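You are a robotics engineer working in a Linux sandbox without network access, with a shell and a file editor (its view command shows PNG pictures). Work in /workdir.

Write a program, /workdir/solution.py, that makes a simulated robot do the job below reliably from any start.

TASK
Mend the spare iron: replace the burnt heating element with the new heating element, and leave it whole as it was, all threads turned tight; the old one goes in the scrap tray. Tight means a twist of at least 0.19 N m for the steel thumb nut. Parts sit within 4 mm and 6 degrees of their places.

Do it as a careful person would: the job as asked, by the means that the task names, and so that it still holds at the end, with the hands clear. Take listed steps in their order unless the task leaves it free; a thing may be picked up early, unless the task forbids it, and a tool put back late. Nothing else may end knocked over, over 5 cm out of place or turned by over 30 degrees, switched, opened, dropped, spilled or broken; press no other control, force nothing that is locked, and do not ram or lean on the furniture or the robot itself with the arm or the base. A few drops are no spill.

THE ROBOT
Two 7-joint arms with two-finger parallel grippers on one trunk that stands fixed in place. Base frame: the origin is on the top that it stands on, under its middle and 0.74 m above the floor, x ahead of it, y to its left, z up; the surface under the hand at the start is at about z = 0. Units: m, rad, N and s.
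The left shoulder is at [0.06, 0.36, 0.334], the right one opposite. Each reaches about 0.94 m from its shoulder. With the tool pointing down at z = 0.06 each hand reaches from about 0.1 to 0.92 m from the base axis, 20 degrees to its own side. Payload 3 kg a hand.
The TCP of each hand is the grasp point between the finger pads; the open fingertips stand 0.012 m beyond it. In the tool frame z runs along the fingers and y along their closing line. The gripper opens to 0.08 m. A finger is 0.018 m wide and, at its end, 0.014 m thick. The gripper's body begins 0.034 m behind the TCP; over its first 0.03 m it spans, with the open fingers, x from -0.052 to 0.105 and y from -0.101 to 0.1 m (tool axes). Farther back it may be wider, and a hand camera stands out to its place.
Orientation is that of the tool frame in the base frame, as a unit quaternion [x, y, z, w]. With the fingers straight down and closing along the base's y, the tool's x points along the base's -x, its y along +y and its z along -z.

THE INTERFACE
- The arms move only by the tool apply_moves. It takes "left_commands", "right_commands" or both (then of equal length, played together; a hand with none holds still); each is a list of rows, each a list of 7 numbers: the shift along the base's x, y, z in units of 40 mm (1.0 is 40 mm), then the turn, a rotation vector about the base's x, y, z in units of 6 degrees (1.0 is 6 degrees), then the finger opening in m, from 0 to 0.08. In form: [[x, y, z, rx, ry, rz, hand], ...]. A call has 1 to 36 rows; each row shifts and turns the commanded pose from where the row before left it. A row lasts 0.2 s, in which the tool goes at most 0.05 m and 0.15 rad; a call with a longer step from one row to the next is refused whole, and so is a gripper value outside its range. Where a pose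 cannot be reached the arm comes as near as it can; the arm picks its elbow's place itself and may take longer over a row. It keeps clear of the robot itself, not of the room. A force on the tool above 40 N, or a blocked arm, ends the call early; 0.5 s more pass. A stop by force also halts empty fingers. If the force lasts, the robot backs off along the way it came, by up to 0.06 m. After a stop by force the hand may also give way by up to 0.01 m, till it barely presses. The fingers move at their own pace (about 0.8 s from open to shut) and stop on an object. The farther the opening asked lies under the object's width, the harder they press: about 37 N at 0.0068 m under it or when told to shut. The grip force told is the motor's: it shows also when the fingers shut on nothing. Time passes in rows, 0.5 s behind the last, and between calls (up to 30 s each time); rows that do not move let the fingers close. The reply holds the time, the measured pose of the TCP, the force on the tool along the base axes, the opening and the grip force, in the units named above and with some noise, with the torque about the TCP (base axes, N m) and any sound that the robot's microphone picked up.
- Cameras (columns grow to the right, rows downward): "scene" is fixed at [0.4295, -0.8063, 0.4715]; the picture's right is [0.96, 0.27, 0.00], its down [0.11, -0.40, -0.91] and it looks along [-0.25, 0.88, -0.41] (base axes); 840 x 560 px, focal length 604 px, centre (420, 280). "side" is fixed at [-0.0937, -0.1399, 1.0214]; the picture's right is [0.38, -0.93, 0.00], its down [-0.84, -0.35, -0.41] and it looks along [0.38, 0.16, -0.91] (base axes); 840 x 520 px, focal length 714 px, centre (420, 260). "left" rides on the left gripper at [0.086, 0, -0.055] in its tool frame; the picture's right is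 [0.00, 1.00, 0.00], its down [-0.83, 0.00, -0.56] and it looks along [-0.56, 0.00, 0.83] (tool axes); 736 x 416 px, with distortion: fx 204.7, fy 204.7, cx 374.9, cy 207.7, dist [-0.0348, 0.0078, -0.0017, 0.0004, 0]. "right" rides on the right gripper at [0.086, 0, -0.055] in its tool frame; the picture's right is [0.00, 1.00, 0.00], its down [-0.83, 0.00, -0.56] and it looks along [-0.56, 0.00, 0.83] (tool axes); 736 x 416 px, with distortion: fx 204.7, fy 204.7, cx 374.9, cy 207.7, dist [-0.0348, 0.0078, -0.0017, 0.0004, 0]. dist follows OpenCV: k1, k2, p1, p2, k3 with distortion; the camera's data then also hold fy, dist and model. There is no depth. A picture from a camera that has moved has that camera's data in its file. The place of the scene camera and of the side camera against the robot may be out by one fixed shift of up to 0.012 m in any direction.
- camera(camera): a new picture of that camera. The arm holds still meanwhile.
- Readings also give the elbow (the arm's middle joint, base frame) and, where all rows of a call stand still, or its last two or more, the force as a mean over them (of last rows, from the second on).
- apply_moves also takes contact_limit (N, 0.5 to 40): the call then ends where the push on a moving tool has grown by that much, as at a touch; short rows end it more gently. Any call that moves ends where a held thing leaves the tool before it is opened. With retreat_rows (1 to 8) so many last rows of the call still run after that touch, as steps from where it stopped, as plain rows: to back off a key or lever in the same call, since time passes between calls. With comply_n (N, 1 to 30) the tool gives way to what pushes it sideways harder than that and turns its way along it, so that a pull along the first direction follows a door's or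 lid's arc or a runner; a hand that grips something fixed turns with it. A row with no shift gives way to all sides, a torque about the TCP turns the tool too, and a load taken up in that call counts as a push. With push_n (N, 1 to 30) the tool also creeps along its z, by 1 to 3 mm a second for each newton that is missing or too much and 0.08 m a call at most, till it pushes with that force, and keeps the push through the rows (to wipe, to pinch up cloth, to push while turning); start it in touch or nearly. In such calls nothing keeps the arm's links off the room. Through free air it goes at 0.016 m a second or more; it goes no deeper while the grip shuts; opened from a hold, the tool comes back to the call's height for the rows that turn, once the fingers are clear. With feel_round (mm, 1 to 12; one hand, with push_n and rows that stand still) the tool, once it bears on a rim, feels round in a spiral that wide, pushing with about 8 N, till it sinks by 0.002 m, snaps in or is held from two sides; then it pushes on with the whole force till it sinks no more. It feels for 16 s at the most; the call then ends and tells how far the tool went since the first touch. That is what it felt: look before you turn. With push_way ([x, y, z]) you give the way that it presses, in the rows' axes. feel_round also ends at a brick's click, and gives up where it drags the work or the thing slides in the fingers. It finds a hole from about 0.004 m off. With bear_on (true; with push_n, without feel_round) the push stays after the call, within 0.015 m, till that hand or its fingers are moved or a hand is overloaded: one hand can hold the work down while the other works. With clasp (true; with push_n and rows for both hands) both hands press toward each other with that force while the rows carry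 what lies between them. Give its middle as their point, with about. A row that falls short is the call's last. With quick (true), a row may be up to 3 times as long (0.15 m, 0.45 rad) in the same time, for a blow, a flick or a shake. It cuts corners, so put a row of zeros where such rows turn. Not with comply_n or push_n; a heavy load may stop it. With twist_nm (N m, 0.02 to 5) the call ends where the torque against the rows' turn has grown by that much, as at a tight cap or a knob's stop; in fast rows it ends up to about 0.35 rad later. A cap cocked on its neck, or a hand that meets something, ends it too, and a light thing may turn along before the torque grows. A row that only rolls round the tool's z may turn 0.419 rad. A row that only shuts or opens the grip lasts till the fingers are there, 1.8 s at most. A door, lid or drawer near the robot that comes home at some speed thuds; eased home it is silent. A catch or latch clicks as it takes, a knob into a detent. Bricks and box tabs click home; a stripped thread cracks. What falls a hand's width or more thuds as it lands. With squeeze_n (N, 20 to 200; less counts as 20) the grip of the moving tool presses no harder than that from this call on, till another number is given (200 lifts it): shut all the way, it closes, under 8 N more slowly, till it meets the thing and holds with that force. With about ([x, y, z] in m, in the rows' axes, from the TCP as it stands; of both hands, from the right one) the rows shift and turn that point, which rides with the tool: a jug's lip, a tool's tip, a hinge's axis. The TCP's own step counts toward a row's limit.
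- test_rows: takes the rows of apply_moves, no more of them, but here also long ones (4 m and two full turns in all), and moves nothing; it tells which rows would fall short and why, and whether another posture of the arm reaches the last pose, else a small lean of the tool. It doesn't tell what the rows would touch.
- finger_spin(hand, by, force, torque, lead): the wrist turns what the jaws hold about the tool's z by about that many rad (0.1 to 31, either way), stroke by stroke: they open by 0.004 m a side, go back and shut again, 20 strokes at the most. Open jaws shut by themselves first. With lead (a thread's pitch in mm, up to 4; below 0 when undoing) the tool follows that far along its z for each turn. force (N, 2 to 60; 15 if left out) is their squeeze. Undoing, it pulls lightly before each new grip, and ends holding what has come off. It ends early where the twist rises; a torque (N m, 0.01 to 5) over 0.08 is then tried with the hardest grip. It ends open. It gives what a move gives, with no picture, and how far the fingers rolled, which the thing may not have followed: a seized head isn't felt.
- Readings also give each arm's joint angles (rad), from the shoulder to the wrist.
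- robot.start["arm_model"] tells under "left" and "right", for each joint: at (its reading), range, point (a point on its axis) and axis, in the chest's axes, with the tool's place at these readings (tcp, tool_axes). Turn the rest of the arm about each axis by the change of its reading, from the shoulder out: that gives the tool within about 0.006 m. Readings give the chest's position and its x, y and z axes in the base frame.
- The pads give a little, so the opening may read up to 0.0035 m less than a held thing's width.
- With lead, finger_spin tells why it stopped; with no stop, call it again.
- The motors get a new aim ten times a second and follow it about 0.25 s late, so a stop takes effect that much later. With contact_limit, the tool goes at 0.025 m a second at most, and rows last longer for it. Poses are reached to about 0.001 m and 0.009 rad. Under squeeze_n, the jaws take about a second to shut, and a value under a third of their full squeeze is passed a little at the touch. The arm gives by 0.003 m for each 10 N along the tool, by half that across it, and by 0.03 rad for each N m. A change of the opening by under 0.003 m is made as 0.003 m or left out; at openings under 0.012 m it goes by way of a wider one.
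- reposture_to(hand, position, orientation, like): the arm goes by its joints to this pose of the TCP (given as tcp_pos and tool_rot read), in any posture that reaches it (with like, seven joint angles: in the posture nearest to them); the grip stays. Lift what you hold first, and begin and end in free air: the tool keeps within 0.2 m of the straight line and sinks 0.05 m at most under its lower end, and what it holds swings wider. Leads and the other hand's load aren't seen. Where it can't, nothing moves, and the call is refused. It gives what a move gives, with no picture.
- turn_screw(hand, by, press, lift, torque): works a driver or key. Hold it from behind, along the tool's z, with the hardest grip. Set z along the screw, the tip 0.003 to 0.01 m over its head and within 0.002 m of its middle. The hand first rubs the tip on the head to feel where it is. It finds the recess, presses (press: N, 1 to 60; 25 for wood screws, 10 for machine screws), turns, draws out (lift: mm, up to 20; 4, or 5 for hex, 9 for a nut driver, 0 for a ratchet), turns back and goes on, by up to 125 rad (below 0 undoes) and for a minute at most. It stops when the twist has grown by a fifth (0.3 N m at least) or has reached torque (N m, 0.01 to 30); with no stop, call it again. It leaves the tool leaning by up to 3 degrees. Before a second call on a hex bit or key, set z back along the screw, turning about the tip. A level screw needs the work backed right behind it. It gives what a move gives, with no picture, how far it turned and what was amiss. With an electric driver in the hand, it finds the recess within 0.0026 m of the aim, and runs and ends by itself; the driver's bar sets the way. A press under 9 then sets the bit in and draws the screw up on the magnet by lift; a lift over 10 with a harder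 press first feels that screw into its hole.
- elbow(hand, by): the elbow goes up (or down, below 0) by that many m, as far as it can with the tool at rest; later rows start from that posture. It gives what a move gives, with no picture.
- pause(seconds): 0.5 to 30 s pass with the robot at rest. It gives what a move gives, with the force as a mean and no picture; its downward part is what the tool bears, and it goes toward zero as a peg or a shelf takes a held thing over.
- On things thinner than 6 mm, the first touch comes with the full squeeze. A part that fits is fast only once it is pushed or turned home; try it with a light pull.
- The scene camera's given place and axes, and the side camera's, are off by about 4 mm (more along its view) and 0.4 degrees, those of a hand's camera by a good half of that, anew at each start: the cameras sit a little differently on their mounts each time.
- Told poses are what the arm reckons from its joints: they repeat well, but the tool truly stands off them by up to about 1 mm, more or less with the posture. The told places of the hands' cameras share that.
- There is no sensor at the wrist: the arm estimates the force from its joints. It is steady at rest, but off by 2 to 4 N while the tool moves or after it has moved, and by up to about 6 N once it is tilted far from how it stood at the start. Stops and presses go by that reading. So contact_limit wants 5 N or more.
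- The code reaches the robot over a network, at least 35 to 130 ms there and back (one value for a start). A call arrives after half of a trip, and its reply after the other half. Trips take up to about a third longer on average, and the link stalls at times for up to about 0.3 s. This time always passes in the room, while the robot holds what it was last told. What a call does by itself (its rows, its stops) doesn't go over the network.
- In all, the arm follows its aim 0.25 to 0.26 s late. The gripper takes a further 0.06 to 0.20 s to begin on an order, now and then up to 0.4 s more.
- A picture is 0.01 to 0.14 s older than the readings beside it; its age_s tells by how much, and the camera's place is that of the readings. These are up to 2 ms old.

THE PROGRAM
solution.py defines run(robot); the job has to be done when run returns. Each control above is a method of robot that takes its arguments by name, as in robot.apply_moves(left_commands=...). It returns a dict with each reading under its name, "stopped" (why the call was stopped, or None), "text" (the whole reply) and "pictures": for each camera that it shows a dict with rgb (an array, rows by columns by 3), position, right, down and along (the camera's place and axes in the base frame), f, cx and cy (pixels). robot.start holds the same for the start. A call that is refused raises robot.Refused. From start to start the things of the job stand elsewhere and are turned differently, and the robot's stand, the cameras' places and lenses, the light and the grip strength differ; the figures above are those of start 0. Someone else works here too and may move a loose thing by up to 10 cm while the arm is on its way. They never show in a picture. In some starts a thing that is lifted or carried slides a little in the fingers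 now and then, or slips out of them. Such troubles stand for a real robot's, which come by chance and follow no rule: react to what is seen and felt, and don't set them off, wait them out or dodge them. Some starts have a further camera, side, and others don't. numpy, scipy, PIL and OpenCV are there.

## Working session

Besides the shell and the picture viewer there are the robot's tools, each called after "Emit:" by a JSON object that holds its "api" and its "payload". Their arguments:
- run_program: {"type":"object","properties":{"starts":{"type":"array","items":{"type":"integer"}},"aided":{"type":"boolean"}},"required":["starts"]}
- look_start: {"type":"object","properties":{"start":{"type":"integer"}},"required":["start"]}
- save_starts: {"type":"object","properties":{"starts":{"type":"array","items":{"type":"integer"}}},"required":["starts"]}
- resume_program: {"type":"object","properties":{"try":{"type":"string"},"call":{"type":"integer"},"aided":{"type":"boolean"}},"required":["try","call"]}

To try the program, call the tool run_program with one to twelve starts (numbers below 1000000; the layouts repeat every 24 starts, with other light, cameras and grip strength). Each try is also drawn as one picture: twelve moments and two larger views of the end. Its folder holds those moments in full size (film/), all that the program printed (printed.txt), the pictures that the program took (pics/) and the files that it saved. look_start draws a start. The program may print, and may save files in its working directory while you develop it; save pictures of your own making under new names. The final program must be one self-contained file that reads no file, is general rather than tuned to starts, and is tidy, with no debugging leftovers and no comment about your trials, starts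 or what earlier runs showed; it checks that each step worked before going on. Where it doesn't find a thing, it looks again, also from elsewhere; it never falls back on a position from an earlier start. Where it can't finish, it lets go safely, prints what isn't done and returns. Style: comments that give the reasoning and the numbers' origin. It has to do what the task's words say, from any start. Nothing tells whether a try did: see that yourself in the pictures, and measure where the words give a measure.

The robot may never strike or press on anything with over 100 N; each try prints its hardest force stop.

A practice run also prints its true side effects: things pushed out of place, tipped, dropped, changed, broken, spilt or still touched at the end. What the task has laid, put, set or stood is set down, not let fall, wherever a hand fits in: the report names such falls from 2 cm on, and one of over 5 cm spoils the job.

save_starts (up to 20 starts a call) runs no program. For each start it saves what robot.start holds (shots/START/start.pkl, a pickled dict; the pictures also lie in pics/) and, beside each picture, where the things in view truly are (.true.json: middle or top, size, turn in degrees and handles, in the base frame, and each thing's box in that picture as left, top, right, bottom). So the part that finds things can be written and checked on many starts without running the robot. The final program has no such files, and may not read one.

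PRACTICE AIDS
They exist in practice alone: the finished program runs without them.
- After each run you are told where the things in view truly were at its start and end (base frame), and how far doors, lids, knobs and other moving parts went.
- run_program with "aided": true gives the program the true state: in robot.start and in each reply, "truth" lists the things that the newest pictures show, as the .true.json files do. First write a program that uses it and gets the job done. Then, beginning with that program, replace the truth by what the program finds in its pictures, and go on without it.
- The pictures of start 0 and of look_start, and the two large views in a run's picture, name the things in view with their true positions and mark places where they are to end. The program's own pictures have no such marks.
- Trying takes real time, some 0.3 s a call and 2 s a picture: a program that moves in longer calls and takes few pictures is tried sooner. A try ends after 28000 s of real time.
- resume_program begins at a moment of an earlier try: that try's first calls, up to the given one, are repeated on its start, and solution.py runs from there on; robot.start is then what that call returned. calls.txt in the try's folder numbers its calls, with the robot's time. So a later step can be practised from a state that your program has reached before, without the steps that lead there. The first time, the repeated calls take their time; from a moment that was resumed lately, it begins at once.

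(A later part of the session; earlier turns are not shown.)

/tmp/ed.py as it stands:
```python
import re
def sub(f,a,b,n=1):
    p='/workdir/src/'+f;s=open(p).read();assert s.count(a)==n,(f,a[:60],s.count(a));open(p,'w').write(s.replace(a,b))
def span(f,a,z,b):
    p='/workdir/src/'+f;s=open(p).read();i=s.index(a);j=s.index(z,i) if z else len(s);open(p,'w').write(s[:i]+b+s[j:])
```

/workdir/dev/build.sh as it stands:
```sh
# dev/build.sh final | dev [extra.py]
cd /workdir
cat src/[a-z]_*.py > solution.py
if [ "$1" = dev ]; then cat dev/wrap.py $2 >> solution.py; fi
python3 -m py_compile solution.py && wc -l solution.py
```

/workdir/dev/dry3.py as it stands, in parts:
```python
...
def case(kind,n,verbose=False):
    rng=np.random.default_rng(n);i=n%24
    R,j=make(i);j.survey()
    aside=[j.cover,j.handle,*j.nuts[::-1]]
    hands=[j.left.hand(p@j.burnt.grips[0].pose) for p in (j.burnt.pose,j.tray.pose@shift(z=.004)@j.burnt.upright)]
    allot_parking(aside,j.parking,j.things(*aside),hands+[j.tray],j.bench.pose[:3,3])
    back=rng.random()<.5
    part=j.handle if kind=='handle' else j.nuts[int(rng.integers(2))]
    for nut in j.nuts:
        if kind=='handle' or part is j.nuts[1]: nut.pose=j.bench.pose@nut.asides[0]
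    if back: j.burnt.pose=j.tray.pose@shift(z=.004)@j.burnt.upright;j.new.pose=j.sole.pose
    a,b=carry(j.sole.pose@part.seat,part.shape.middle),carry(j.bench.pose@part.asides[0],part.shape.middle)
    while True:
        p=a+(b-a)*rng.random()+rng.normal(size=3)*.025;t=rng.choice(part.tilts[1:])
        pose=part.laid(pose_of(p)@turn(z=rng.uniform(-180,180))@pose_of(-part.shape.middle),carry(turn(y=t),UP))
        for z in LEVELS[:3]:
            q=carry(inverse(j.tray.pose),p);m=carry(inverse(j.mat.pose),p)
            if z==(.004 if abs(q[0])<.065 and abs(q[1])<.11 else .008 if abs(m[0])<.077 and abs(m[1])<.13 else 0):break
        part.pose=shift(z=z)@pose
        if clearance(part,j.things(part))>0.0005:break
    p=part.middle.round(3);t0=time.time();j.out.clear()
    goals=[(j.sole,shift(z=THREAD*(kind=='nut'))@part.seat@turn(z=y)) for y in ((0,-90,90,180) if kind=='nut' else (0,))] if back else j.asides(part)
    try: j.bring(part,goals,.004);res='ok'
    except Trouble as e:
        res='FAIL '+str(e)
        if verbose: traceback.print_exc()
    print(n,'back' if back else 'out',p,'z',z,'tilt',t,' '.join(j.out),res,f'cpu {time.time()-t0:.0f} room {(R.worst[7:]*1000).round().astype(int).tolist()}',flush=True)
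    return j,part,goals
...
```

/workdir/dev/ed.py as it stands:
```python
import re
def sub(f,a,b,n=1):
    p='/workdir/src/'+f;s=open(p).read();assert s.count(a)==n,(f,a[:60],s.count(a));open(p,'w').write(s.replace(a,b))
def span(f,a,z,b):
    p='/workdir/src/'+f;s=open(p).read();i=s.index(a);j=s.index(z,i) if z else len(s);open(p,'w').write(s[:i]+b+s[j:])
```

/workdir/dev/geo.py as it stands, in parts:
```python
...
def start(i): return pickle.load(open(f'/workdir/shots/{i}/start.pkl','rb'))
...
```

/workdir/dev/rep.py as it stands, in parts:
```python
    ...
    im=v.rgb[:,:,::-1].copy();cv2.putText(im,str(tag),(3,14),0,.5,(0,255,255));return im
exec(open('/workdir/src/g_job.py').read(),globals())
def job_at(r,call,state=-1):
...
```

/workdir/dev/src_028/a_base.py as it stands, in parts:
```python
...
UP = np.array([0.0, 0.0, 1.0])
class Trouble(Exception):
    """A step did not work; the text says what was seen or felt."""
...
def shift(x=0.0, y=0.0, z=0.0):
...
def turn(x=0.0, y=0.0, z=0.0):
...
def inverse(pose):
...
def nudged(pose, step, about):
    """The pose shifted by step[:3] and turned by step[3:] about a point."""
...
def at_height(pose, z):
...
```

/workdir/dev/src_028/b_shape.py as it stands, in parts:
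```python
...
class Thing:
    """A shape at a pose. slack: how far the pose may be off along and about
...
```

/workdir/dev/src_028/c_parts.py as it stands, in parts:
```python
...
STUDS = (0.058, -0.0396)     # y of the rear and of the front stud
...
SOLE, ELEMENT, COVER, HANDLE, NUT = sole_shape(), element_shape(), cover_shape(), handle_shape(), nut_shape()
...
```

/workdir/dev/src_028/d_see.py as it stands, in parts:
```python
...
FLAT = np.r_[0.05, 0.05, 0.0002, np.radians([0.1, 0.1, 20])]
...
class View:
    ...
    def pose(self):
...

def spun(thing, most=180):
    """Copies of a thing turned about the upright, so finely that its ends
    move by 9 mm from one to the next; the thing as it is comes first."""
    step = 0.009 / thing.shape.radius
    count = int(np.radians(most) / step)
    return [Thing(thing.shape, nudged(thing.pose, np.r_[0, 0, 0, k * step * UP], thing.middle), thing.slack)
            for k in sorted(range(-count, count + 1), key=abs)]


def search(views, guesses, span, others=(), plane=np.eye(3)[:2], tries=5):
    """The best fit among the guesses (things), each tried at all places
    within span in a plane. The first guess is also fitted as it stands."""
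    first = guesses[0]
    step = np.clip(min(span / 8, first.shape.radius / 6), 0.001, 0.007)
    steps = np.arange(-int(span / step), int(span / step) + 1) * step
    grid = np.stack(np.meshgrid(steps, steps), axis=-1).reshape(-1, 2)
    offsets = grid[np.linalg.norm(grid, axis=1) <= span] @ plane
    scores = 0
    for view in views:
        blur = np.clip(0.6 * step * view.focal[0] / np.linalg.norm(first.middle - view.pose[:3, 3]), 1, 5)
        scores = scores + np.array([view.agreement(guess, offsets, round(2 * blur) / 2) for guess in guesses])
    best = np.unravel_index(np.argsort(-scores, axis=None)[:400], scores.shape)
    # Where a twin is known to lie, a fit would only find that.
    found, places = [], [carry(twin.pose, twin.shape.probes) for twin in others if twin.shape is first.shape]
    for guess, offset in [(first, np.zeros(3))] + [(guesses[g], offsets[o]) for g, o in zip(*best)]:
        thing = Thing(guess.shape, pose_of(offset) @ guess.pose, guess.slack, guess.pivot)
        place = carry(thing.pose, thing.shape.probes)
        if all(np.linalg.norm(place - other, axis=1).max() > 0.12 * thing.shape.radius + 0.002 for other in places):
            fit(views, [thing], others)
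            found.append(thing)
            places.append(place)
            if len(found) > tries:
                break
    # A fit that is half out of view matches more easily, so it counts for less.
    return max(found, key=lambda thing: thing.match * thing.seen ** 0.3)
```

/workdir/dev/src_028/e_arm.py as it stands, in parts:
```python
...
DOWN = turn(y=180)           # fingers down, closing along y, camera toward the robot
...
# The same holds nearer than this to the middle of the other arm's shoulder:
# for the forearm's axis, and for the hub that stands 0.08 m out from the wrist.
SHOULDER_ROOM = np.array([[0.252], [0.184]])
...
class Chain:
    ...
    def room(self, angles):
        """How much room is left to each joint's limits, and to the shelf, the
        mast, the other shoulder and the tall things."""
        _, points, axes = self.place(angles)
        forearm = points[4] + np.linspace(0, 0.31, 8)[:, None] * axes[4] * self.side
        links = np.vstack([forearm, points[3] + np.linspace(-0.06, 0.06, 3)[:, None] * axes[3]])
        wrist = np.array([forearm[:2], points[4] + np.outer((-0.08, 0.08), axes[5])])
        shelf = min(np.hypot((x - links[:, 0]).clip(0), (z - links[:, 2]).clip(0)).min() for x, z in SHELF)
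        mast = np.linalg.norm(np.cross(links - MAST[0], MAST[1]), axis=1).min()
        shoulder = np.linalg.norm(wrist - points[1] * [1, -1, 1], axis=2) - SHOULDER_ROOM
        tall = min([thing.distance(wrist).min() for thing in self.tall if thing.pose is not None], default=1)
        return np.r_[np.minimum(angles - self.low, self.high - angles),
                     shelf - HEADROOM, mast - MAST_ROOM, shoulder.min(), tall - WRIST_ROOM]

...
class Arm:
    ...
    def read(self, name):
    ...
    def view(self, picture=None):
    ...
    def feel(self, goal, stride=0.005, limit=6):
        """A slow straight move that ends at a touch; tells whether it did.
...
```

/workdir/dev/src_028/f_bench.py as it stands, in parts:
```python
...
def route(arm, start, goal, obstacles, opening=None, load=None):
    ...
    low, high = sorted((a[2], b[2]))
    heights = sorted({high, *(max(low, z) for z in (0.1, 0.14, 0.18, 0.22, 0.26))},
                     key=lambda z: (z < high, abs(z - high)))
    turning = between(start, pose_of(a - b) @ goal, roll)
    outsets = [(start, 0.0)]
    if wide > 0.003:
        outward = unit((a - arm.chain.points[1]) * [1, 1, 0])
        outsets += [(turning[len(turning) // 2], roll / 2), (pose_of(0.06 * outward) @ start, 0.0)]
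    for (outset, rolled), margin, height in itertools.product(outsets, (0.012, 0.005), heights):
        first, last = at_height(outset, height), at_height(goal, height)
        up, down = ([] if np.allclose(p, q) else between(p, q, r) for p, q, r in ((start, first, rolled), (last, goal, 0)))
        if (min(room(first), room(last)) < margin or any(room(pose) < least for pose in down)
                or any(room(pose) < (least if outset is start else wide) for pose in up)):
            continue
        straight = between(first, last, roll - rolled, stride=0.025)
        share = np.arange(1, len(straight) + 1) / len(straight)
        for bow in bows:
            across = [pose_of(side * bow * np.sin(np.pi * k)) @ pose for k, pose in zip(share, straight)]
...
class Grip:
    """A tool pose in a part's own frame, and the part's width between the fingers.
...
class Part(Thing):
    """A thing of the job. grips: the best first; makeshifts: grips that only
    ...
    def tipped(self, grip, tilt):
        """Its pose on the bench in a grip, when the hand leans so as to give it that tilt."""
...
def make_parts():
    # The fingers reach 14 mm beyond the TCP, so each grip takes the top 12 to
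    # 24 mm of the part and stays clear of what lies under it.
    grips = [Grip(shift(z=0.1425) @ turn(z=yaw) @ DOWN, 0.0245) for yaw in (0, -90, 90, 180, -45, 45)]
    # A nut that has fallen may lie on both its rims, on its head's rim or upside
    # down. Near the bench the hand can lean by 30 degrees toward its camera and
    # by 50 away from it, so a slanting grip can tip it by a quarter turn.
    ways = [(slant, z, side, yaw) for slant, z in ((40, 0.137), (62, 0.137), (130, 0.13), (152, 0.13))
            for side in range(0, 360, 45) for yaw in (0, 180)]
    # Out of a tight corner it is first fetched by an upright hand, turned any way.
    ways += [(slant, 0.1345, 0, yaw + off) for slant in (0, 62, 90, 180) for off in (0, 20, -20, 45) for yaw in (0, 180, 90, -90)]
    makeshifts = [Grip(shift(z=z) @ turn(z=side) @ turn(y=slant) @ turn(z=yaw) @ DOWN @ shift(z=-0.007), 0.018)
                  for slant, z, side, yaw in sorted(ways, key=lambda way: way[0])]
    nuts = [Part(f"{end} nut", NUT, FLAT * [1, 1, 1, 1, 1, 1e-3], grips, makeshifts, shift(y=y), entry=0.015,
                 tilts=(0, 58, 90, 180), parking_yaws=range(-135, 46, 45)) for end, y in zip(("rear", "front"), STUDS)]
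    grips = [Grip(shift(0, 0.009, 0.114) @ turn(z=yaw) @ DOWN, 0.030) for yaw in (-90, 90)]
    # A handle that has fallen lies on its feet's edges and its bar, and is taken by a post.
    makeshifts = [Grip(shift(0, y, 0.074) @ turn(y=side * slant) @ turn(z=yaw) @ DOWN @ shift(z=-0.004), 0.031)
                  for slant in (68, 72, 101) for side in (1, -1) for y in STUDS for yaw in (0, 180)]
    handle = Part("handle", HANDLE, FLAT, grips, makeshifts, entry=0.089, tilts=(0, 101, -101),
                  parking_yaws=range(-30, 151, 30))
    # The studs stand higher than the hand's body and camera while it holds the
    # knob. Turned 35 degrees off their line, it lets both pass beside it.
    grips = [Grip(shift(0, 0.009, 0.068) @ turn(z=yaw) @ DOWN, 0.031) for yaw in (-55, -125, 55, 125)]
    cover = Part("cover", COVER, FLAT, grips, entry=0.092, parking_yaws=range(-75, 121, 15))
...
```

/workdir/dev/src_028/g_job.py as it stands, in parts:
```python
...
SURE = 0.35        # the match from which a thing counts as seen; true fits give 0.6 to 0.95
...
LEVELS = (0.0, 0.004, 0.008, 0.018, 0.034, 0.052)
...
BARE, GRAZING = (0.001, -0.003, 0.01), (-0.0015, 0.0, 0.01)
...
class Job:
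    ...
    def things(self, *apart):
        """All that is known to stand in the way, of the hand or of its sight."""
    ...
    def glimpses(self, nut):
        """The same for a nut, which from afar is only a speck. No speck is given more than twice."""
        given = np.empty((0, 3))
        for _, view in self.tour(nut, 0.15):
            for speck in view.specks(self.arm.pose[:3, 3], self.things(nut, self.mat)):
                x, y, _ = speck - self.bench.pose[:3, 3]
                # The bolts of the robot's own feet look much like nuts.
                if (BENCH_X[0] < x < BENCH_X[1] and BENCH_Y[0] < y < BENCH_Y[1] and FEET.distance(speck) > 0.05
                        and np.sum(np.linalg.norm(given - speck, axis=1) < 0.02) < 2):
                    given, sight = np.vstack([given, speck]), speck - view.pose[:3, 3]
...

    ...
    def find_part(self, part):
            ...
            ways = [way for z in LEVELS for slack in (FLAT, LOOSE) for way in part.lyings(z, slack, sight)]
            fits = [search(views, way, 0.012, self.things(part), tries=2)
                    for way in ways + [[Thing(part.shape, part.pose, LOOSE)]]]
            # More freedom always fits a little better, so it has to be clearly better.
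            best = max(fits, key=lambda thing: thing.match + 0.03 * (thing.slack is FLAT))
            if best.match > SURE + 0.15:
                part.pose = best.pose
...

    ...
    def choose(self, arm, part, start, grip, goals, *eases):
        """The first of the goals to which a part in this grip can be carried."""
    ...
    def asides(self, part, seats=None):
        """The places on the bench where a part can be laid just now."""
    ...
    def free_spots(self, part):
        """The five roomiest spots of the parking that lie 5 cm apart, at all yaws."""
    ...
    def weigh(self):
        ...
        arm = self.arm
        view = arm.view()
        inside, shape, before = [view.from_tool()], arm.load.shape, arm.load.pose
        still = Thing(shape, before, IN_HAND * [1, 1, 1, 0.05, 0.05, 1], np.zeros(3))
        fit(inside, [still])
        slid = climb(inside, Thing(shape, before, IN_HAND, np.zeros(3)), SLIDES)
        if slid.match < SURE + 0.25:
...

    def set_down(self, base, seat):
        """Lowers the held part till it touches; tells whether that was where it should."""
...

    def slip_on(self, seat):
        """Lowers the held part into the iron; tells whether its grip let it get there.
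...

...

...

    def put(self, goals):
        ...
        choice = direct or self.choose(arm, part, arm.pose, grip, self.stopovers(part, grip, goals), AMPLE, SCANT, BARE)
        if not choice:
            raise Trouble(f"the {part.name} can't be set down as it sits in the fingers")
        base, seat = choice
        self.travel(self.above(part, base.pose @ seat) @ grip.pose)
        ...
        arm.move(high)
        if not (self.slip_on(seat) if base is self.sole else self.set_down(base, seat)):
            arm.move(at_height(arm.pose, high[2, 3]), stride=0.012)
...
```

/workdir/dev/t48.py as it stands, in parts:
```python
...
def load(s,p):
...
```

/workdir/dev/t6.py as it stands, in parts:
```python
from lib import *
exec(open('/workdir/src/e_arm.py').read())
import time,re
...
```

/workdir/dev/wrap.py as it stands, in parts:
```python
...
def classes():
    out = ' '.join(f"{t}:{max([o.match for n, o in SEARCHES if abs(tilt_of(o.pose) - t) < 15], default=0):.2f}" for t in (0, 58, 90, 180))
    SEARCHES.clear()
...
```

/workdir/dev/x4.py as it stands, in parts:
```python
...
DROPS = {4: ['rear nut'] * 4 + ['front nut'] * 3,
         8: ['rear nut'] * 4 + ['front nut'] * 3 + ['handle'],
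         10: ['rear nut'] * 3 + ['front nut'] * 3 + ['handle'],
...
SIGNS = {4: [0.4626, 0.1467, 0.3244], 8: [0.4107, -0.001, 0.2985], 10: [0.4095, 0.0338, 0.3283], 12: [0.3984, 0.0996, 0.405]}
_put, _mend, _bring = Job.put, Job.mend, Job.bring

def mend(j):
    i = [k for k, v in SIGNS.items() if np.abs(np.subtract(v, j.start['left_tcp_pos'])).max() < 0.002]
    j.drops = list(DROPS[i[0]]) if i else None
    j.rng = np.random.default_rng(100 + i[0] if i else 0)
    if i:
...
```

View /workdir/dev/a.jpg

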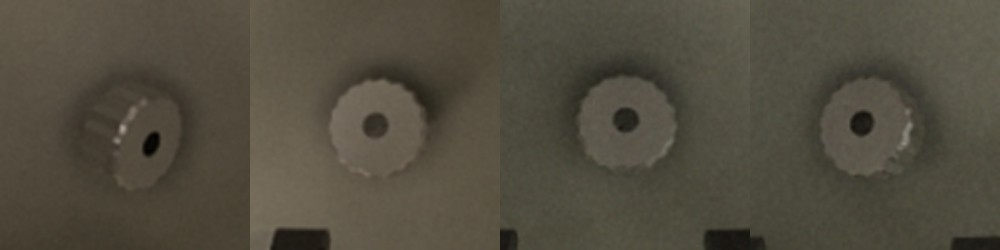

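```bash
cd /workdir
cat > /tmp/e1.py <<'E'
import sys;sys.path.insert(0,'/workdir/dev')
from ed import *
sub('e_arm.py',"points[4] + np.outer((-0.08, 0.08), axes[5])])","points[4] - np.outer((0.0, 0.08), axes[5]) * self.side])")
sub('e_arm.py',"for the forearm's axis, and for the hub that stands 0.08 m out from the wrist.","for the forearm's axis, and for the hub that stands 0.08 m inward from the wrist.")
span('d_see.py','def spun(','def search(','''def spun(thing, most=180):
    """Copies of a thing turned about the upright, so finely that its ends move by
    9 mm or 15 degrees at most from one to the next; the thing as it is comes first."""
    step = min(0.009 / thing.shape.radius, 0.26)
    count = int(np.radians(most) / step)
    return [Thing(thing.shape, nudged(thing.pose, np.r_[0, 0, 0, k * step * UP], thing.middle), thing.slack)
            for k in sorted(range(-count, count + 1), key=abs)]


''')
sub('f_bench.py',"""    for (outset, rolled), margin, height in itertools.product(outsets, (0.012, 0.005), heights):
""","""    # A hand that has come to stand close by the wall must be able to leave it again.
    margins = (0.012, np.clip(room(at_height(start, 0.26)) - 0.001, 0.002, 0.005))
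    for (outset, rolled), margin, height in itertools.product(outsets, margins, heights):
""")
span('f_bench.py',"    # A nut that has fallen may lie","    grips = [Grip(shift(0, 0.009, 0.114)",'''    # A nut that has fallen may lie on both its rims, on its head's rim or upside
    # down. Near the bench the hand can lean by 30 degrees toward its camera and
    # by 50 away from it, so a slanting grip can tip it by a quarter turn.
    ways = [(slant, side, yaw) for slant in (20, 40, 62, 76, 110, 130, 152) for side in range(0, 360, 45) for yaw in (0, 180)]
    # Out of a tight corner it is first fetched by a hand turned any way, or leaning and by its faces.
    ways += [(slant, 0, yaw + off) for slant in (0, 52, 90, 180) for off in (0, 20, -20, 45) for yaw in (0, 180, 90, -90)]
    ways += [(90, side, yaw) for side in (20, -20, 40, -40) for yaw in (90, -90)]
    makeshifts = [Grip(shift(z=np.interp(slant, (62, 130), (0.1375, 0.13))) @ turn(z=side) @ turn(y=slant)
                       @ turn(z=yaw) @ DOWN @ shift(z=-0.007), 0.018)
                  for slant, side, yaw in sorted(ways, key=lambda way: way[0])]
    nuts = [Part(f"{end} nut", NUT, FLAT * [1, 1, 1, 1, 1, 1e-3], grips, makeshifts, shift(y=y), entry=0.015,
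                 tilts=(0, 52, 90, 180), parking_yaws=range(-135, 46, 45)) for end, y in zip(("rear", "front"), STUDS)]
''')
sub('g_job.py','''        """The same for a nut, which from afar is only a speck. No speck is given more than twice."""
        given = np.empty((0, 3))
''','''        """The same for a nut. First it is taken to be where it was; failing that it
        is looked for from afar, as a speck. No speck is given more than twice."""
        yield self.arm.view()
        given = np.empty((0, 3))
''')
sub('g_job.py',"""self.things(part), tries=2)
""","""self.things(part), tries=3)
""")
sub('g_job.py',"if best.match > SURE + 0.15:","if best.match > SURE + 0.2:")
sub('g_job.py','''        view = arm.view()
        inside, shape''','''        view = arm.view()
        # Too little shows of a nut that is held aslant, and it is only going to a stopover.
        if arm.part.shape is NUT and arm.grip in arm.part.makeshifts:
            return view
        inside, shape''')
span('g_job.py',"    def set_down(","    def slip_on(",'''    def set_down(self, base, seat, exact):
        """Lowers the held part till it touches; tells whether that was where it should."""
        arm = self.arm
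        home = base.pose @ seat @ inverse(arm.load.pose)
        # At a stopover an element may come to rest on the spare part board, and a nut may have slid unseen.
        spare = 0.003 if exact else 0.003 + LEVELS[2]
        if not arm.feel(shift(z=spare) @ home):
            arm.feel(shift(z=-0.003) @ home, 0.001)
        return arm.pose[2, 3] < home[2, 3] + spare + 0.001

''')
sub('g_job.py',"self.set_down(base, seat))","self.set_down(base, seat, direct))")
sub('g_job.py','''        if not choice:
            raise Trouble(f"the {part.name} can't be set down as it sits in the fingers")
''','''        if not choice:     # so it is laid down anyhow, by an upright hand, and taken anew
            seats = [spot @ shift(z=z) @ part.tipped(grip, grip.slant) for z in (0, 0.006, 0.012) for spot in self.free_spots(part)]
            choice = self.choose(arm, part, arm.pose, grip, self.asides(part, seats), BARE)
        if not choice:
            raise Trouble(f"the {part.name} can't be set down as it sits in the fingers")
''')
E
python3 /tmp/e1.py; cat dev/dry.py; grep -n "asides(" src/g_job.py
```

```text
import sys,glob,time,traceback
sys.path.insert(0,'/workdir/dev')
from geo import start,things
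exec(''.join(open(f).read() for f in sorted(glob.glob('/workdir/src/[a-z]_*.py'))),globals())
T=lambda t:pose_of((*t['centre'][:2],0))@turn(z=t['yaw']+90)
def jac(c,q):
    tool,p,a=c.place(q);return tool,np.hstack([np.cross(a,tool[:3,3]-p),a]).T
def reach(c,angles,pose):
    low=np.array([-2.86,-1.73,-2.86,.1,-2.86,-.58,c.low[6]]);high=np.array([2.86,1.73,2.86,3.04,2.86,3.12,c.high[6]])
    for _ in range(15):
        tool,J=jac(c,angles);gap=pose_gap(tool,pose)
        if np.abs(gap).max()<0.0005: return angles
        for _ in range(2):
            step=J.T@np.linalg.solve(J@J.T+1e-4*np.eye(6),gap)
            stuck=(angles+step<low)|(angles+step>high)
            if not stuck.any():break
            J[:,stuck]=0
        angles=angles+step.clip(-.3,.3)
VERB=False
def WHY(s,h,c,q,P):
    r=getattr(s.job,h).chain.room(q);s.worst=np.minimum(getattr(s,'worst',r),r);a,b,_=c.swing(c.place(q)[1])
    if VERB and (r[8]+MAST_ROOM<0.088 or r[7]+HEADROOM<0.078 or a<3 or r[9]<-.003 or r[10]<-.003) and getattr(s,'lastn',0)!=s.n:
        s.lastn=s.n
        print('   ',s.n,h,P[:3,3].round(3),'yaw',round(yaw_of(P@DOWN)),'tilt',round(180-tilt_of(P)),'sh %.0f tall %.0f mast %.0f head %.0f swing %.0f/%.0f'%(r[9]*1000,r[10]*1000,1000*(r[8]+MAST_ROOM),1000*(r[7]+HEADROOM),a,b),'>'.join(f.name for f in traceback.extract_stack()[3:-2]),s.job.out[-1:])
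class Fake:
    class Refused(Exception):pass
    def __init__(s,i):
        s.start=start(i);s.st={k:v for k,v in s.start.items() if k not in('pictures','arm_model')}
        s.ch={h:Chain(s.start['arm_model'][h],np.array(s.start['chest position']),[]) for h in('left','right')}
        s.q={h:np.array(s.st[h+'_joint angles']) for h in s.ch}; s.spins=[];s.mast=1;s.rows=0;s.n=0;s.head=1;s.el=0;s.rp=0;s.drift=0;s.low=99
        for h in s.ch: s.upd(h)
    def upd(s,h):
        P=s.ch[h].place(s.q[h])[0];s.st[h+'_tcp_pos']=P[:3,3].tolist();s.st[h+'_tool_rot']=Rotation.from_matrix(P[:3,:3]).as_quat().tolist();s.st[h+'_joint angles']=s.q[h].tolist()
        s.st['stopped']=None;return dict(s.st)
    def apply_moves(s,**k):
        h='left' if 'left_commands' in k else 'right';rows=k[h+'_commands'];assert 0<len(rows)<=36,len(rows)
        c=s.ch[h];P=c.place(s.q[h])[0];s.n+=1
        for r in rows:
            r=np.array(r);d=np.r_[r[:3]*.04,np.radians(r[3:6]*6)];assert np.linalg.norm(d[:3])<=.05 and np.linalg.norm(d[3:])<=.15,d
            P=nudged(P,d,P[:3,3]);q=reach(c,s.q[h],P);s.rows+=1
            if q is None: print('    short',h,P[:3,3].round(3),round(yaw_of(P)),s.q[h].round(2));break
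            s.q[h]=q
            if s.n>2:
                WHY(s,h,c,q,P);s.mast=min(s.mast,c.room(q)[8]+MAST_ROOM);s.head=min(s.head,c.room(q)[7]+HEADROOM);a,b,_=c.swing(c.place(q)[1]);s.drift=max(s.drift,abs(a-b));s.low=min(s.low,a)
        s.st[h+'_gripper_width']=max(rows[-1][6],max([a.grip.width for a in(s.job.left,s.job.right) if a.part and a.side==h]+[0]))
        return s.upd(h)
    def elbow(s,hand,by):
        s.el+=1;c=s.ch[hand];P,p,_=c.place(s.q[hand]);w=c.swing(p)[1]
        qs=[q for q in (c.posture(P,s.q[hand],extra=e) for e in np.arange(-18,19,1.5) if w+e>0) if q is not None]
        s.q[hand]=min(qs,key=lambda q:abs(c.place(q)[1][3,2]-p[3,2]-by));return s.upd(hand)
    def reposture_to(s,hand,position,orientation,like):
        s.rp+=1;s.q[hand]=np.array(like);return s.upd(hand)
    def finger_spin(s,hand,by,**k):
        c=s.ch[hand];P=c.place(s.q[hand])[0]
        for k in np.linspace(0,1,12): s.q[hand]=reach(c,s.q[hand],P@pose_of(rotvec=k*by*UP))
        s.spins.append(round(abs(by),1))
        r=s.upd(hand);r['stopped']=None if len(s.spins)%5<3 else 'it has come off' if by<0 else 'torque asked for'
        if by>0: s.job.nuts[int(P[1,3]<s.job.sole.pose[1,3])].pose[2,3]=0
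        return r#;return r
    def camera(s,camera): return {'pictures':{camera:s.start['pictures'][camera]}}
def make(i,moved={}):
    th=things(i);R=Fake(i);j=R.job=Job(R)
    tr={'mat':pose_of(np.array([*th['iron cover']['centre'][:2],0])-[0,.003,0]),'scrap tray':T(th['scrap tray']),'leaflet':T(th['spare iron leaflet']),
        'new element':T(th['heating element'])@shift(z=0.008)@j.new.upright}
    for k,v in moved.items(): tr[k]=v(tr[k])
    def find(thing,*a,**k): thing.pose=tr[thing.name];return j.arm.view()
    def find_part(part):
        if part.name in tr: part.pose=tr.pop(part.name);return
        t=tilt_of(part.pose);up=part.pose[2,:3]
        if part.shape is NUT: part.pose=part.pose@turn(z=np.degrees(np.arctan2(up[1],up[0])));up=part.pose[2,:3]
        up=max((carry(turn(y=a),UP) for a in part.tilts),key=lambda u:u@up)
        part.pose=part.laid(part.pose,up);j.out.append(f'[{t:.0f}>{tilt_of(part.pose):.0f}]')
    j.find_part=find_part;j.find=find;j.rise=lambda n:0;globals()['search']=lambda v,g,*a,**k:g[0] if setattr(g[0],'match',float(g[0].pose is j.new.pose)) is None else 0;j.track=lambda *a,**k:None;j.weigh=lambda *a:None;j.tr=tr
    def ffit(views,ths,*a,**k):
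        for t in ths:t.match=0.9-abs(yaw_of(t.pose))/1000
    globals()['fit']=ffit
    plan=j.plan;j.out=[]
    def p(part,*a,**k):
        t=time.time();r=plan(part,*a,**k);j.out.append(f"{part.name[0]}:{r[0].side[0]}{(part.grips+part.makeshifts).index(r[1])}"+(f"({time.time()-t:.0f}s)" if time.time()-t>3 else ''));return r
    j.plan=p
    return R,j
def dry(i,verbose=False):
    R,j=make(i);t=time.time()
    try: j.mend();res='ok'
    except Trouble as e:
        res='FAIL '+str(e)
        if verbose: traceback.print_exc()
    print(i,' '.join(j.out),res,f'cpu {time.time()-t:.0f} el {R.el} rp {R.rp} low {R.low:.0f} joint {R.worst[:7].min():.2f} room {(R.worst[7:]*1000).round().astype(int).tolist()} spin {min(R.spins+[9])}',flush=True)
    return j
if __name__=='__main__':
    import os;VERB=bool(os.environ.get('V'))
    for i in map(int,sys.argv[1:]): dry(i,verbose=len(sys.argv)==2)
250:                self.bring(arm.part, self.asides(arm.part), 0.015)
310:    def asides(self, part, seats=None):
344:        return self.asides(part, seats)
456:            choice = self.choose(arm, part, arm.pose, grip, self.asides(part, seats), BARE)
531:        arm, grip = self.plan(nut, self.asides(nut))
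595:            self.persist(self.bring, part, self.asides(part), 0.015)
625:                self.put(self.asides(arm.part))
```

```bash
cd /workdir; cat > /tmp/e2.py <<'E'
import sys;sys.path.insert(0,'/workdir/dev')
from ed import *
sub('g_job.py',"def set_down(self, base, seat, exact):","def set_down(self, base, seat):")
sub('g_job.py',"self.set_down(base, seat, direct))","self.set_down(base, seat))")
sub('g_job.py',"""        # At a stopover an element may come to rest on the spare part board, and a nut may have slid unseen.
        spare = 0.003 if exact else 0.003 + LEVELS[2]
""","""        # On the bench it may come to rest on the spare part board, or a nut may have slid unseen.
        spare = 0.003 + LEVELS[2] * (base is self.bench)
""")
E
python3 /tmp/e2.py; grep -h "found part new" runs/028*/say.txt | grep -o " 0:[0-9.]*" | sort | tr '\n' ' '; grep -h "found part \(handle\|cover\|burnt\)" runs/02[78]*/say.txt | cut -c1-120 | head; cd dev; export OMP_NUM_THREADS=1; sed -i 's/rng.normal(size=3)\*.025;t=rng.choice(part.tilts\[1:\])/rng.normal(size=3)*float(os.environ.get("S",.025));t=rng.choice(part.tilts[kind!="nut":])/; s/if clearance(part,j.things(part))>0.0005:break/if clearance(part,j.things(part))>0.0005 and p[1]-j.bench.pose[1,3]<.59:break/' dry3.py; (S=.07 timeout 550 python3 dry3.py nut 0 30 > /tmp/n1.txt 2>&1 &  S=.07 timeout 550 python3 dry3.py nut 30 60 > /tmp/n2.txt 2>&1; wait); cat /tmp/n1.txt /tmp/n2.txt | sed -E 's/ room.*//; s/ +/ /g' | cut -c1-130
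```

```text
 0:0.61  0:0.62  0:0.64  0:0.66  0:0.67  0:0.67  0:0.67  0:0.68  0:0.69  0:0.71  0:0.72  0:0.72  0:0.73  0:0.77 [211 p45 984s] found part handle at [352.3, 216.8, 41.0] yaw -18.0 tilt 0.0 ERR [0.3, -0.2, -0.0] 0.0
[250 p55 1075s] found part cover at [425.3, 164.9, 26.4] yaw -40.5 tilt 0.0 ERR [1.3, 0.9, 0.4] -0.5
[292 p65 1154s] found part burnt element at [335.4, 143.7, 33.6] yaw 30.3 tilt 10.2 ERR [3.4, -5.3, -1.4] 1.3 Ttilt 14
[657 p182 1995s] found part handle 0:0.72 58:0.00 90:0.29 180:0.00 at [444.5, 151.4, 37.1] yaw 67.7 tilt 0.0 ERR [0.5, 0
[769 p212 2225s] found part cover 0:0.79 58:0.00 90:0.00 180:0.00 at [527.0, 207.5, 26.3] yaw -45.6 tilt 0.0 ERR [1.0, 0
0 out [0.295 0.179 0.017] z 0.004 tilt 90 f:l107 [90>90] f:l70 [12>0] f:l0 ok cpu 6
1 out [0.233 0.045 0.012] z 0.0 tilt 52 FAIL the front nut can be taken by neither hand as it seems to lie cpu 1
2 back [0.285 0.429 0.012] z 0.0 tilt 52 r:l3 ok cpu 1
3 back [0.436 0.264 0.009] z 0.0 tilt 0 r:l0 ok cpu 1
4 out [0.413 0.361 0.013] z 0.0 tilt 90 f:l70 [12>0] f:l1 ok cpu 3
5 out [0.395 0.27 0.012] z 0.004 tilt 180 r:l188 [180>180] r:l149 [102>90] r:l102 [52>52] r:l39 [12>0] r:l0 ok cpu 10
6 out [0.412 0.396 0.008] z 0.0 tilt 180 f:l160 [98>90] f:l102 [52>52] f:l39 [12>0] f:l0 ok cpu 8
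7 out [0.324 0.194 0.016] z 0.004 tilt 52 f:l38 [8>0] f:l0 ok cpu 3
8 back [0.403 0.202 0.009] z 0.0 tilt 180 r:l143 [102>90] r:l102 [52>52] r:l3 ok cpu 5
9 out [0.444 0.172 0.012] z 0.0 tilt 52 f:l39 [12>0] f:l0 ok cpu 3
10 out [0.477 0.265 0.009] z 0.0 tilt 0 r:l0 ok cpu 1
11 back [ 0.344 -0.033 0.012] z 0.0 tilt 52 f:l62 [52>52] f:l3 ok cpu 3
12 back [0.226 0.161 0.013] z 0.0 tilt 90 FAIL the front nut can be taken by neither hand as it seems to lie cpu 54
13 out [0.362 0.193 0.008] z 0.0 tilt 180 f:l163 [180>180] f:l145 [102>90] f:l87 [52>52] f:l39 [12>0] f:l0 ok cpu 14
14 out [0.498 0.185 0.009] z 0.0 tilt 0 f:l0 ok cpu 0
15 out [0.276 0.076 0.016] z 0.008 tilt 180 f:l151 [102>90] f:l71 [52>52] f:l38 [8>0] f:l0 ok cpu 7
16 out [0.514 0.29 0.008] z 0.0 tilt 180 f:l143 [102>90] f:l87 [52>52] f:l38 [8>0] f:l0 ok cpu 7
17 out [0.389 0.064 0.009] z 0.0 tilt 0 r:l0 ok cpu 1
18 back [0.287 0.322 0.013] z 0.0 tilt 90 FAIL the rear nut can be taken by neither hand as it seems to lie cpu 1
19 back [0.36 0.088 0.013] z 0.0 tilt 90 r:l104 [90>90] r:l39 [12>0] r:l0 ok cpu 6
20 back [0.496 0.395 0.012] z 0.0 tilt 52 r:l3 ok cpu 1
21 out [0.513 0.294 0.013] z 0.0 tilt 90 r:l39 [12>0] r:l0 ok cpu 2
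22 back [0.348 0.246 0.017] z 0.004 tilt 90 f:l108 [90>90] f:l39 [12>0] f:l0 ok cpu 7
23 out [0.14 0. 0.013] z 0.0 tilt 90 FAIL the rear nut can be taken by neither hand as it seems to lie cpu 0
24 back [0.158 0.02 0.021] z 0.008 tilt 90 FAIL the front nut can be taken by neither hand as it seems to lie cpu 0
25 back [ 0.105 -0.094 0.009] z 0.0 tilt 0 f:r30(6s) [0>0] f:l0 ok cpu 9
26 back [0.405 0.016 0.009] z 0.0 tilt 0 f:l12 [0>0] f:l0 ok cpu 4
27 out [0.196 0.07 0.012] z 0.0 tilt 52 r:l56 [52>52] r:l3 [0>0] r:l0 ok cpu 3
28 out [0.302 0.099 0.009] z 0.0 tilt 180 r:l188 [180>180] r:l149 [102>90] r:l102 [52>52] r:l39 [12>0] r:l0 ok cpu 10
29 back [0.391 0.224 0.017] z 0.004 tilt 90 FAIL the front nut can be taken by neither hand as it seems to lie cpu 1
30 back [0.439 0.132 0.013] z 0.0 tilt 90 f:r70 [16>0] f:l2 ok cpu 9
31 out [0.167 0.074 0.009] z 0.0 tilt 0 r:l0 ok cpu 1
32 back [0.506 0.299 0.013] z 0.0 tilt 90 f:l86 [52>52] f:l39 [12>0] f:l24 [0>0] f:l0 ok cpu 9
33 back [0.483 0.177 0.013] z 0.0 tilt 90 r:l70 [12>0] r:l0 ok cpu 4
34 back [0.334 0.098 0.012] z 0.004 tilt 180 r:r160 [102>90] r:l103 [60>52] r:l39 [12>0] r:l0 ok cpu 13
35 back [0.262 0.08 0.008] z 0.0 tilt 180 f:l176 [180>180] f:l151 [102>90] f:l70 [12>0] f:l0 ok cpu 9
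36 back [0.238 0.114 0.009] z 0.0 tilt 0 r:l6 [0>0] r:l0 ok cpu 3
37 out [ 0.161 -0.104 0.021] z 0.008 tilt 90 FAIL the front nut can be taken by neither hand as it seems to lie cpu 13
38 back [0.349 0.054 0.009] z 0.0 tilt 0 r:l14 [0>0] r:l0 ok cpu 3
39 out [0.318 0.106 0.012] z 0.0 tilt 52 r:l22 [0>0] r:l0 ok cpu 2
40 out [0.572 0.333 0.013] z 0.0 tilt 90 r:l55 [52>52] r:l22 [0>0] r:l0 ok cpu 5
41 out [0.244 0.141 0.012] z 0.0 tilt 52 f:l70(31s) [12>0] f:l0 ok cpu 34
42 out [0.332 0.129 0.017] z 0.008 tilt 0 f:l20 [0>0] f:l0 ok cpu 2
43 out [ 0.174 -0.13 0.017] z 0.008 tilt 0 FAIL the rear nut can be taken by neither hand as it seems to lie cpu 1
44 back [0.407 0.117 0.016] z 0.004 tilt 52 f:l60 [52>52] f:l22 [0>0] f:l0 ok cpu 6
45 out [0.546 0.228 0.013] z 0.0 tilt 90 f:l142 [90>90] f:l87 [52>52] f:l39 [12>0] f:l0 ok cpu 8
46 out [ 0.426 -0.033 0.009] z 0.0 tilt 0 r:l4 [0>0] r:l0 ok cpu 2
47 out [0.362 0.245 0.012] z 0.004 tilt 180 f:l160 [98>90] f:l86 [52>52] f:l38 [8>0] f:l6 [0>0] ok cpu 11
48 back [0.395 0.067 0.013] z 0.0 tilt 90 r:l110 [90>90] r:l39 [12>0] r:l0 ok cpu 6
49 back [ 0.365 -0.07 0.009] z 0.0 tilt 0 f:l10 [0>0] f:l0 ok cpu 2
50 out [0.27 0.131 0.008] z 0.0 tilt 180 f:l172 [98>90] f:l87 [52>52] f:l39 [12>0] f:l1 [0>0] f:l0 ok cpu 12
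51 out [ 0.369 -0.049 0.012] z 0.0 tilt 52 f:l57 [52>52] f:l3 [0>0] f:l0 ok cpu 5
52 out [0.299 0.078 0.021] z 0.008 tilt 90 r:l105 [90>90] r:l39 [12>0] r:l0 ok cpu 6
53 back [0.471 0.227 0.008] z 0.0 tilt 180 f:l164 [98>90] f:l102 [52>52] f:l39 [12>0] f:l0 ok cpu 10
54 back [0.461 0.007 0.013] z 0.0 tilt 90 r:l105 [90>90] r:l39 [12>0] r:l0 ok cpu 6
55 out [ 0.369 -0.163 0.008] z 0.0 tilt 180 f:l177 [180>180] f:l143 [102>90] f:l39 [12>0] f:l0 ok cpu 8
56 out [0.561 0.368 0.009] z 0.0 tilt 0 r:l4 [0>0] r:l0 ok cpu 2
57 out [0.556 0.195 0.012] z 0.0 tilt 52 f:l22 [0>0] ok cpu 2
58 back [0.286 0.04 0.012] z 0.0 tilt 52 f:l38 [8>0] f:l0 ok cpu 4
59 out [0.225 0.056 0.013] z 0.0 tilt 90 f:l112 [90>90] f:l70 [12>0] f:l0 ok cpu 7
```

```bash
cd /workdir/dev; export OMP_NUM_THREADS=1; (timeout 570 python3 dry.py 0 1 2 3 4 5 6 7 8 9 10 11 > /tmp/d1.txt 2>&1 &  timeout 570 python3 dry.py 12 13 14 15 16 17 18 19 20 21 22 23 > /tmp/d2.txt 2>&1; wait); cat /tmp/d1.txt /tmp/d2.txt | sed -E 's/ (r|f|h|c):l0//g; s/ cpu [0-9]+ el [0-9]+ rp [0-9]+//' | cut -c1-150
```

```text
0 b:l0 n:r5(9s) [0>0] n:l0 ok low 10 joint 0.01 room [3, 1, 49, 46] spin 2.0
1 b:l0 n:l0 ok low 10 joint 0.08 room [1, 0, 23, 23] spin 1.8
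2 b:l0 n:r19 [0>0] n:l0 ok low 10 joint 0.04 room [2, 4, 46, 32] spin 2.0
3 b:l0 n:r0 ok low 10 joint 0.08 room [1, 2, 23, 39] spin 2.0
4 f:l1 b:l0 n:r0 f:l1 ok low 10 joint 0.05 room [1, 2, 49, 33] spin 2.0
5 b:l0 n:r0 ok low 10 joint 0.08 room [0, 0, 31, 27] spin 2.0
6 b:l0 n:r0 ok low 8 joint 0.06 room [1, 3, 45, 50] spin 2.0
7 b:l0 n:r10 [0>0] n:r0 ok low 10 joint 0.03 room [1, 0, 1, 30] spin 2.0
8 b:l0 n:r0 ok low 10 joint 0.06 room [5, 2, 23, 25] spin 1.8
9 b:l0 n:r16(4s) [0>0] n:r0 ok low 10 joint 0.03 room [1, 1, 23, 41] spin 2.0
10 b:l0 n:l0 ok low 10 joint 0.06 room [2, 1, 23, 36] spin 1.8
11 b:l0 n:r0 ok low 10 joint 0.03 room [6, -1, 23, 41] spin 2.0
12 b:l0 n:l0 ok low 10 joint 0.06 room [5, -3, 10, 38] spin 2.0
13 b:l0 n:l0 ok low 10 joint 0.10 room [6, 0, 29, 37] spin 2.0
14 b:l0 n:l0 ok low 10 joint 0.08 room [1, 0, 9, 11] spin 2.0
15 b:l0 n:r0 ok low 10 joint 0.03 room [-1, 3, 46, 14] spin 1.8
16 b:l0 n:r0 ok low 8 joint 0.06 room [1, 1, 45, 64] spin 2.0
17 b:l0 n:r16 [0>0] n:l0 ok low 10 joint 0.04 room [-2, 1, 46, 31] spin 2.0
18 b:l0 n:r0 ok low 10 joint 0.02 room [-1, 2, 75, 12] spin 2.0
19 b:l0 n:r0 ok low 10 joint 0.05 room [4, 0, 49, 9] spin 2.0
20 b:l0 n:r1 [0>0] n:r0 ok low 10 joint 0.03 room [1, 0, 30, 44] spin 2.0
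21 b:l0 n:r2(3s) ok low 10 joint 0.03 room [6, 2, 49, 8] spin 2.0
22 b:l0 n:r1(5s) [0>0] n:r0 ok low 10 joint 0.02 room [0, 1, 30, 45] spin 1.8
23 b:l0 n:r0 ok low 10 joint 0.07 room [4, 3, 30, 48] spin 2.0
```

```bash
cd /workdir; python3 - <<'E'
import pickle,re
sig={}
for s in (4,8,10,12):
    st=pickle.load(open(f'runs/028_start{s}/log.pkl','rb'))[0]
    import numpy as np
    sig[s]=round(float(st['pictures']['left']['rgb'].mean()),1),round(float(st['pictures']['left']['f']),2)
print(sig)
t=open('dev/x4.py').read()
t=t.replace("< 0.002]","< 0.002 and abs(j.start['pictures']['left']['rgb'].mean() - LIGHT[k][0]) < 0.3 and abs(j.start['pictures']['left']['f'] - LIGHT[k][1]) < 0.02]").replace("_put, _mend, _bring =",f"LIGHT = {sig}\n_put, _mend, _bring =")
t=t.replace("8: ['rear nut'] * 4 + ['front nut'] * 3 + ['handle']","8: ['rear nut'] * 3 + ['front nut'] * 3 + ['handle']").replace("default_rng(100 +","default_rng(200 +")
open('dev/x5.py','w').write(t)
w=open('dev/wrap.py').read().replace("(0, 58, 90, 180)","(0, 52, 90, 180)");open('dev/wrap.py','w').write(w)
E
sed -n '150,200p' dev/wrap.py; sh dev/build.sh dev dev/x5.py; rm -rf dev/src_029; cp -r src dev/src_029; df -h /workdir | tail -1
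```

```text
{4: (99.7, 204.7), 8: (137.7, 204.7), 10: (113.6, 204.7), 12: (105.0, 204.7)}
hook(Job, 'plan', after=lambda o, dt, j, part, *a, **k: say(f"plan {part.name} cpu {dt:.1f} {o[0].side} grip {[i for i, g in enumerate(part.grips + part.makeshifts) if g is o[1]]}"))
for _name in ('unscrew', 'tighten', 'bring', 'look_over', 'recover', 'let_go'):
    def _before(j, *a, _name=_name, **k):
        STATES.append((_name, getattr(a[0], 'name', '') if a else '', state()))
        say(f"== {_name} {getattr(a[0], 'name', '') if a else ''} cpu {time.process_time() - CPU0:.0f}")
        ROBOT.save()
    hook(Job, _name, before=_before)
for _name in ('slip_on', 'set_down'):
    hook(Job, _name, after=lambda o, dt, j, *a, _name=_name: say(f"  {_name} {j.arm.part.name} -> {o} over home {(j.arm.pose[2, 3] - ((a[0].pose if a[1:] else j.sole.pose) @ a[-1] @ inverse(j.arm.load.pose))[2, 3]) * 1000:.1f} tilt {tilt_of(a[-1]):.0f}"))
hook(Job, 'stroke', after=lambda o, dt, j, nut, way, tq, look: look and say(f"  stroke {nut.name} m {FITS[-1][1][0][2]:.2f} {vs_truth(nut, FITS[-1][1][0][1])} swing {j.arm.chain.swing(j.arm.chain.place(j.arm.angles)[1])[0]:.0f} yaw {yaw_of(j.arm.pose @ DOWN):.0f}"))
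hook(Job, '__init__', after=lambda o, dt, j, r: G.__setitem__('JOB', j))
plain_run = run


def run(robot, keep=True):
    global ROBOT
    ROBOT = Logged(robot, keep)
    t0 = time.time()
    try:
        plain_run(ROBOT)
    except Exception:
        traceback.print_exc(file=sys.stdout)
    say(f"END cpu {time.process_time() - CPU0:.0f} real {time.time() - t0:.0f}")
    ROBOT.save()
1907 solution.py
/dev/vda        252G  5.1G   77G   7% /
```

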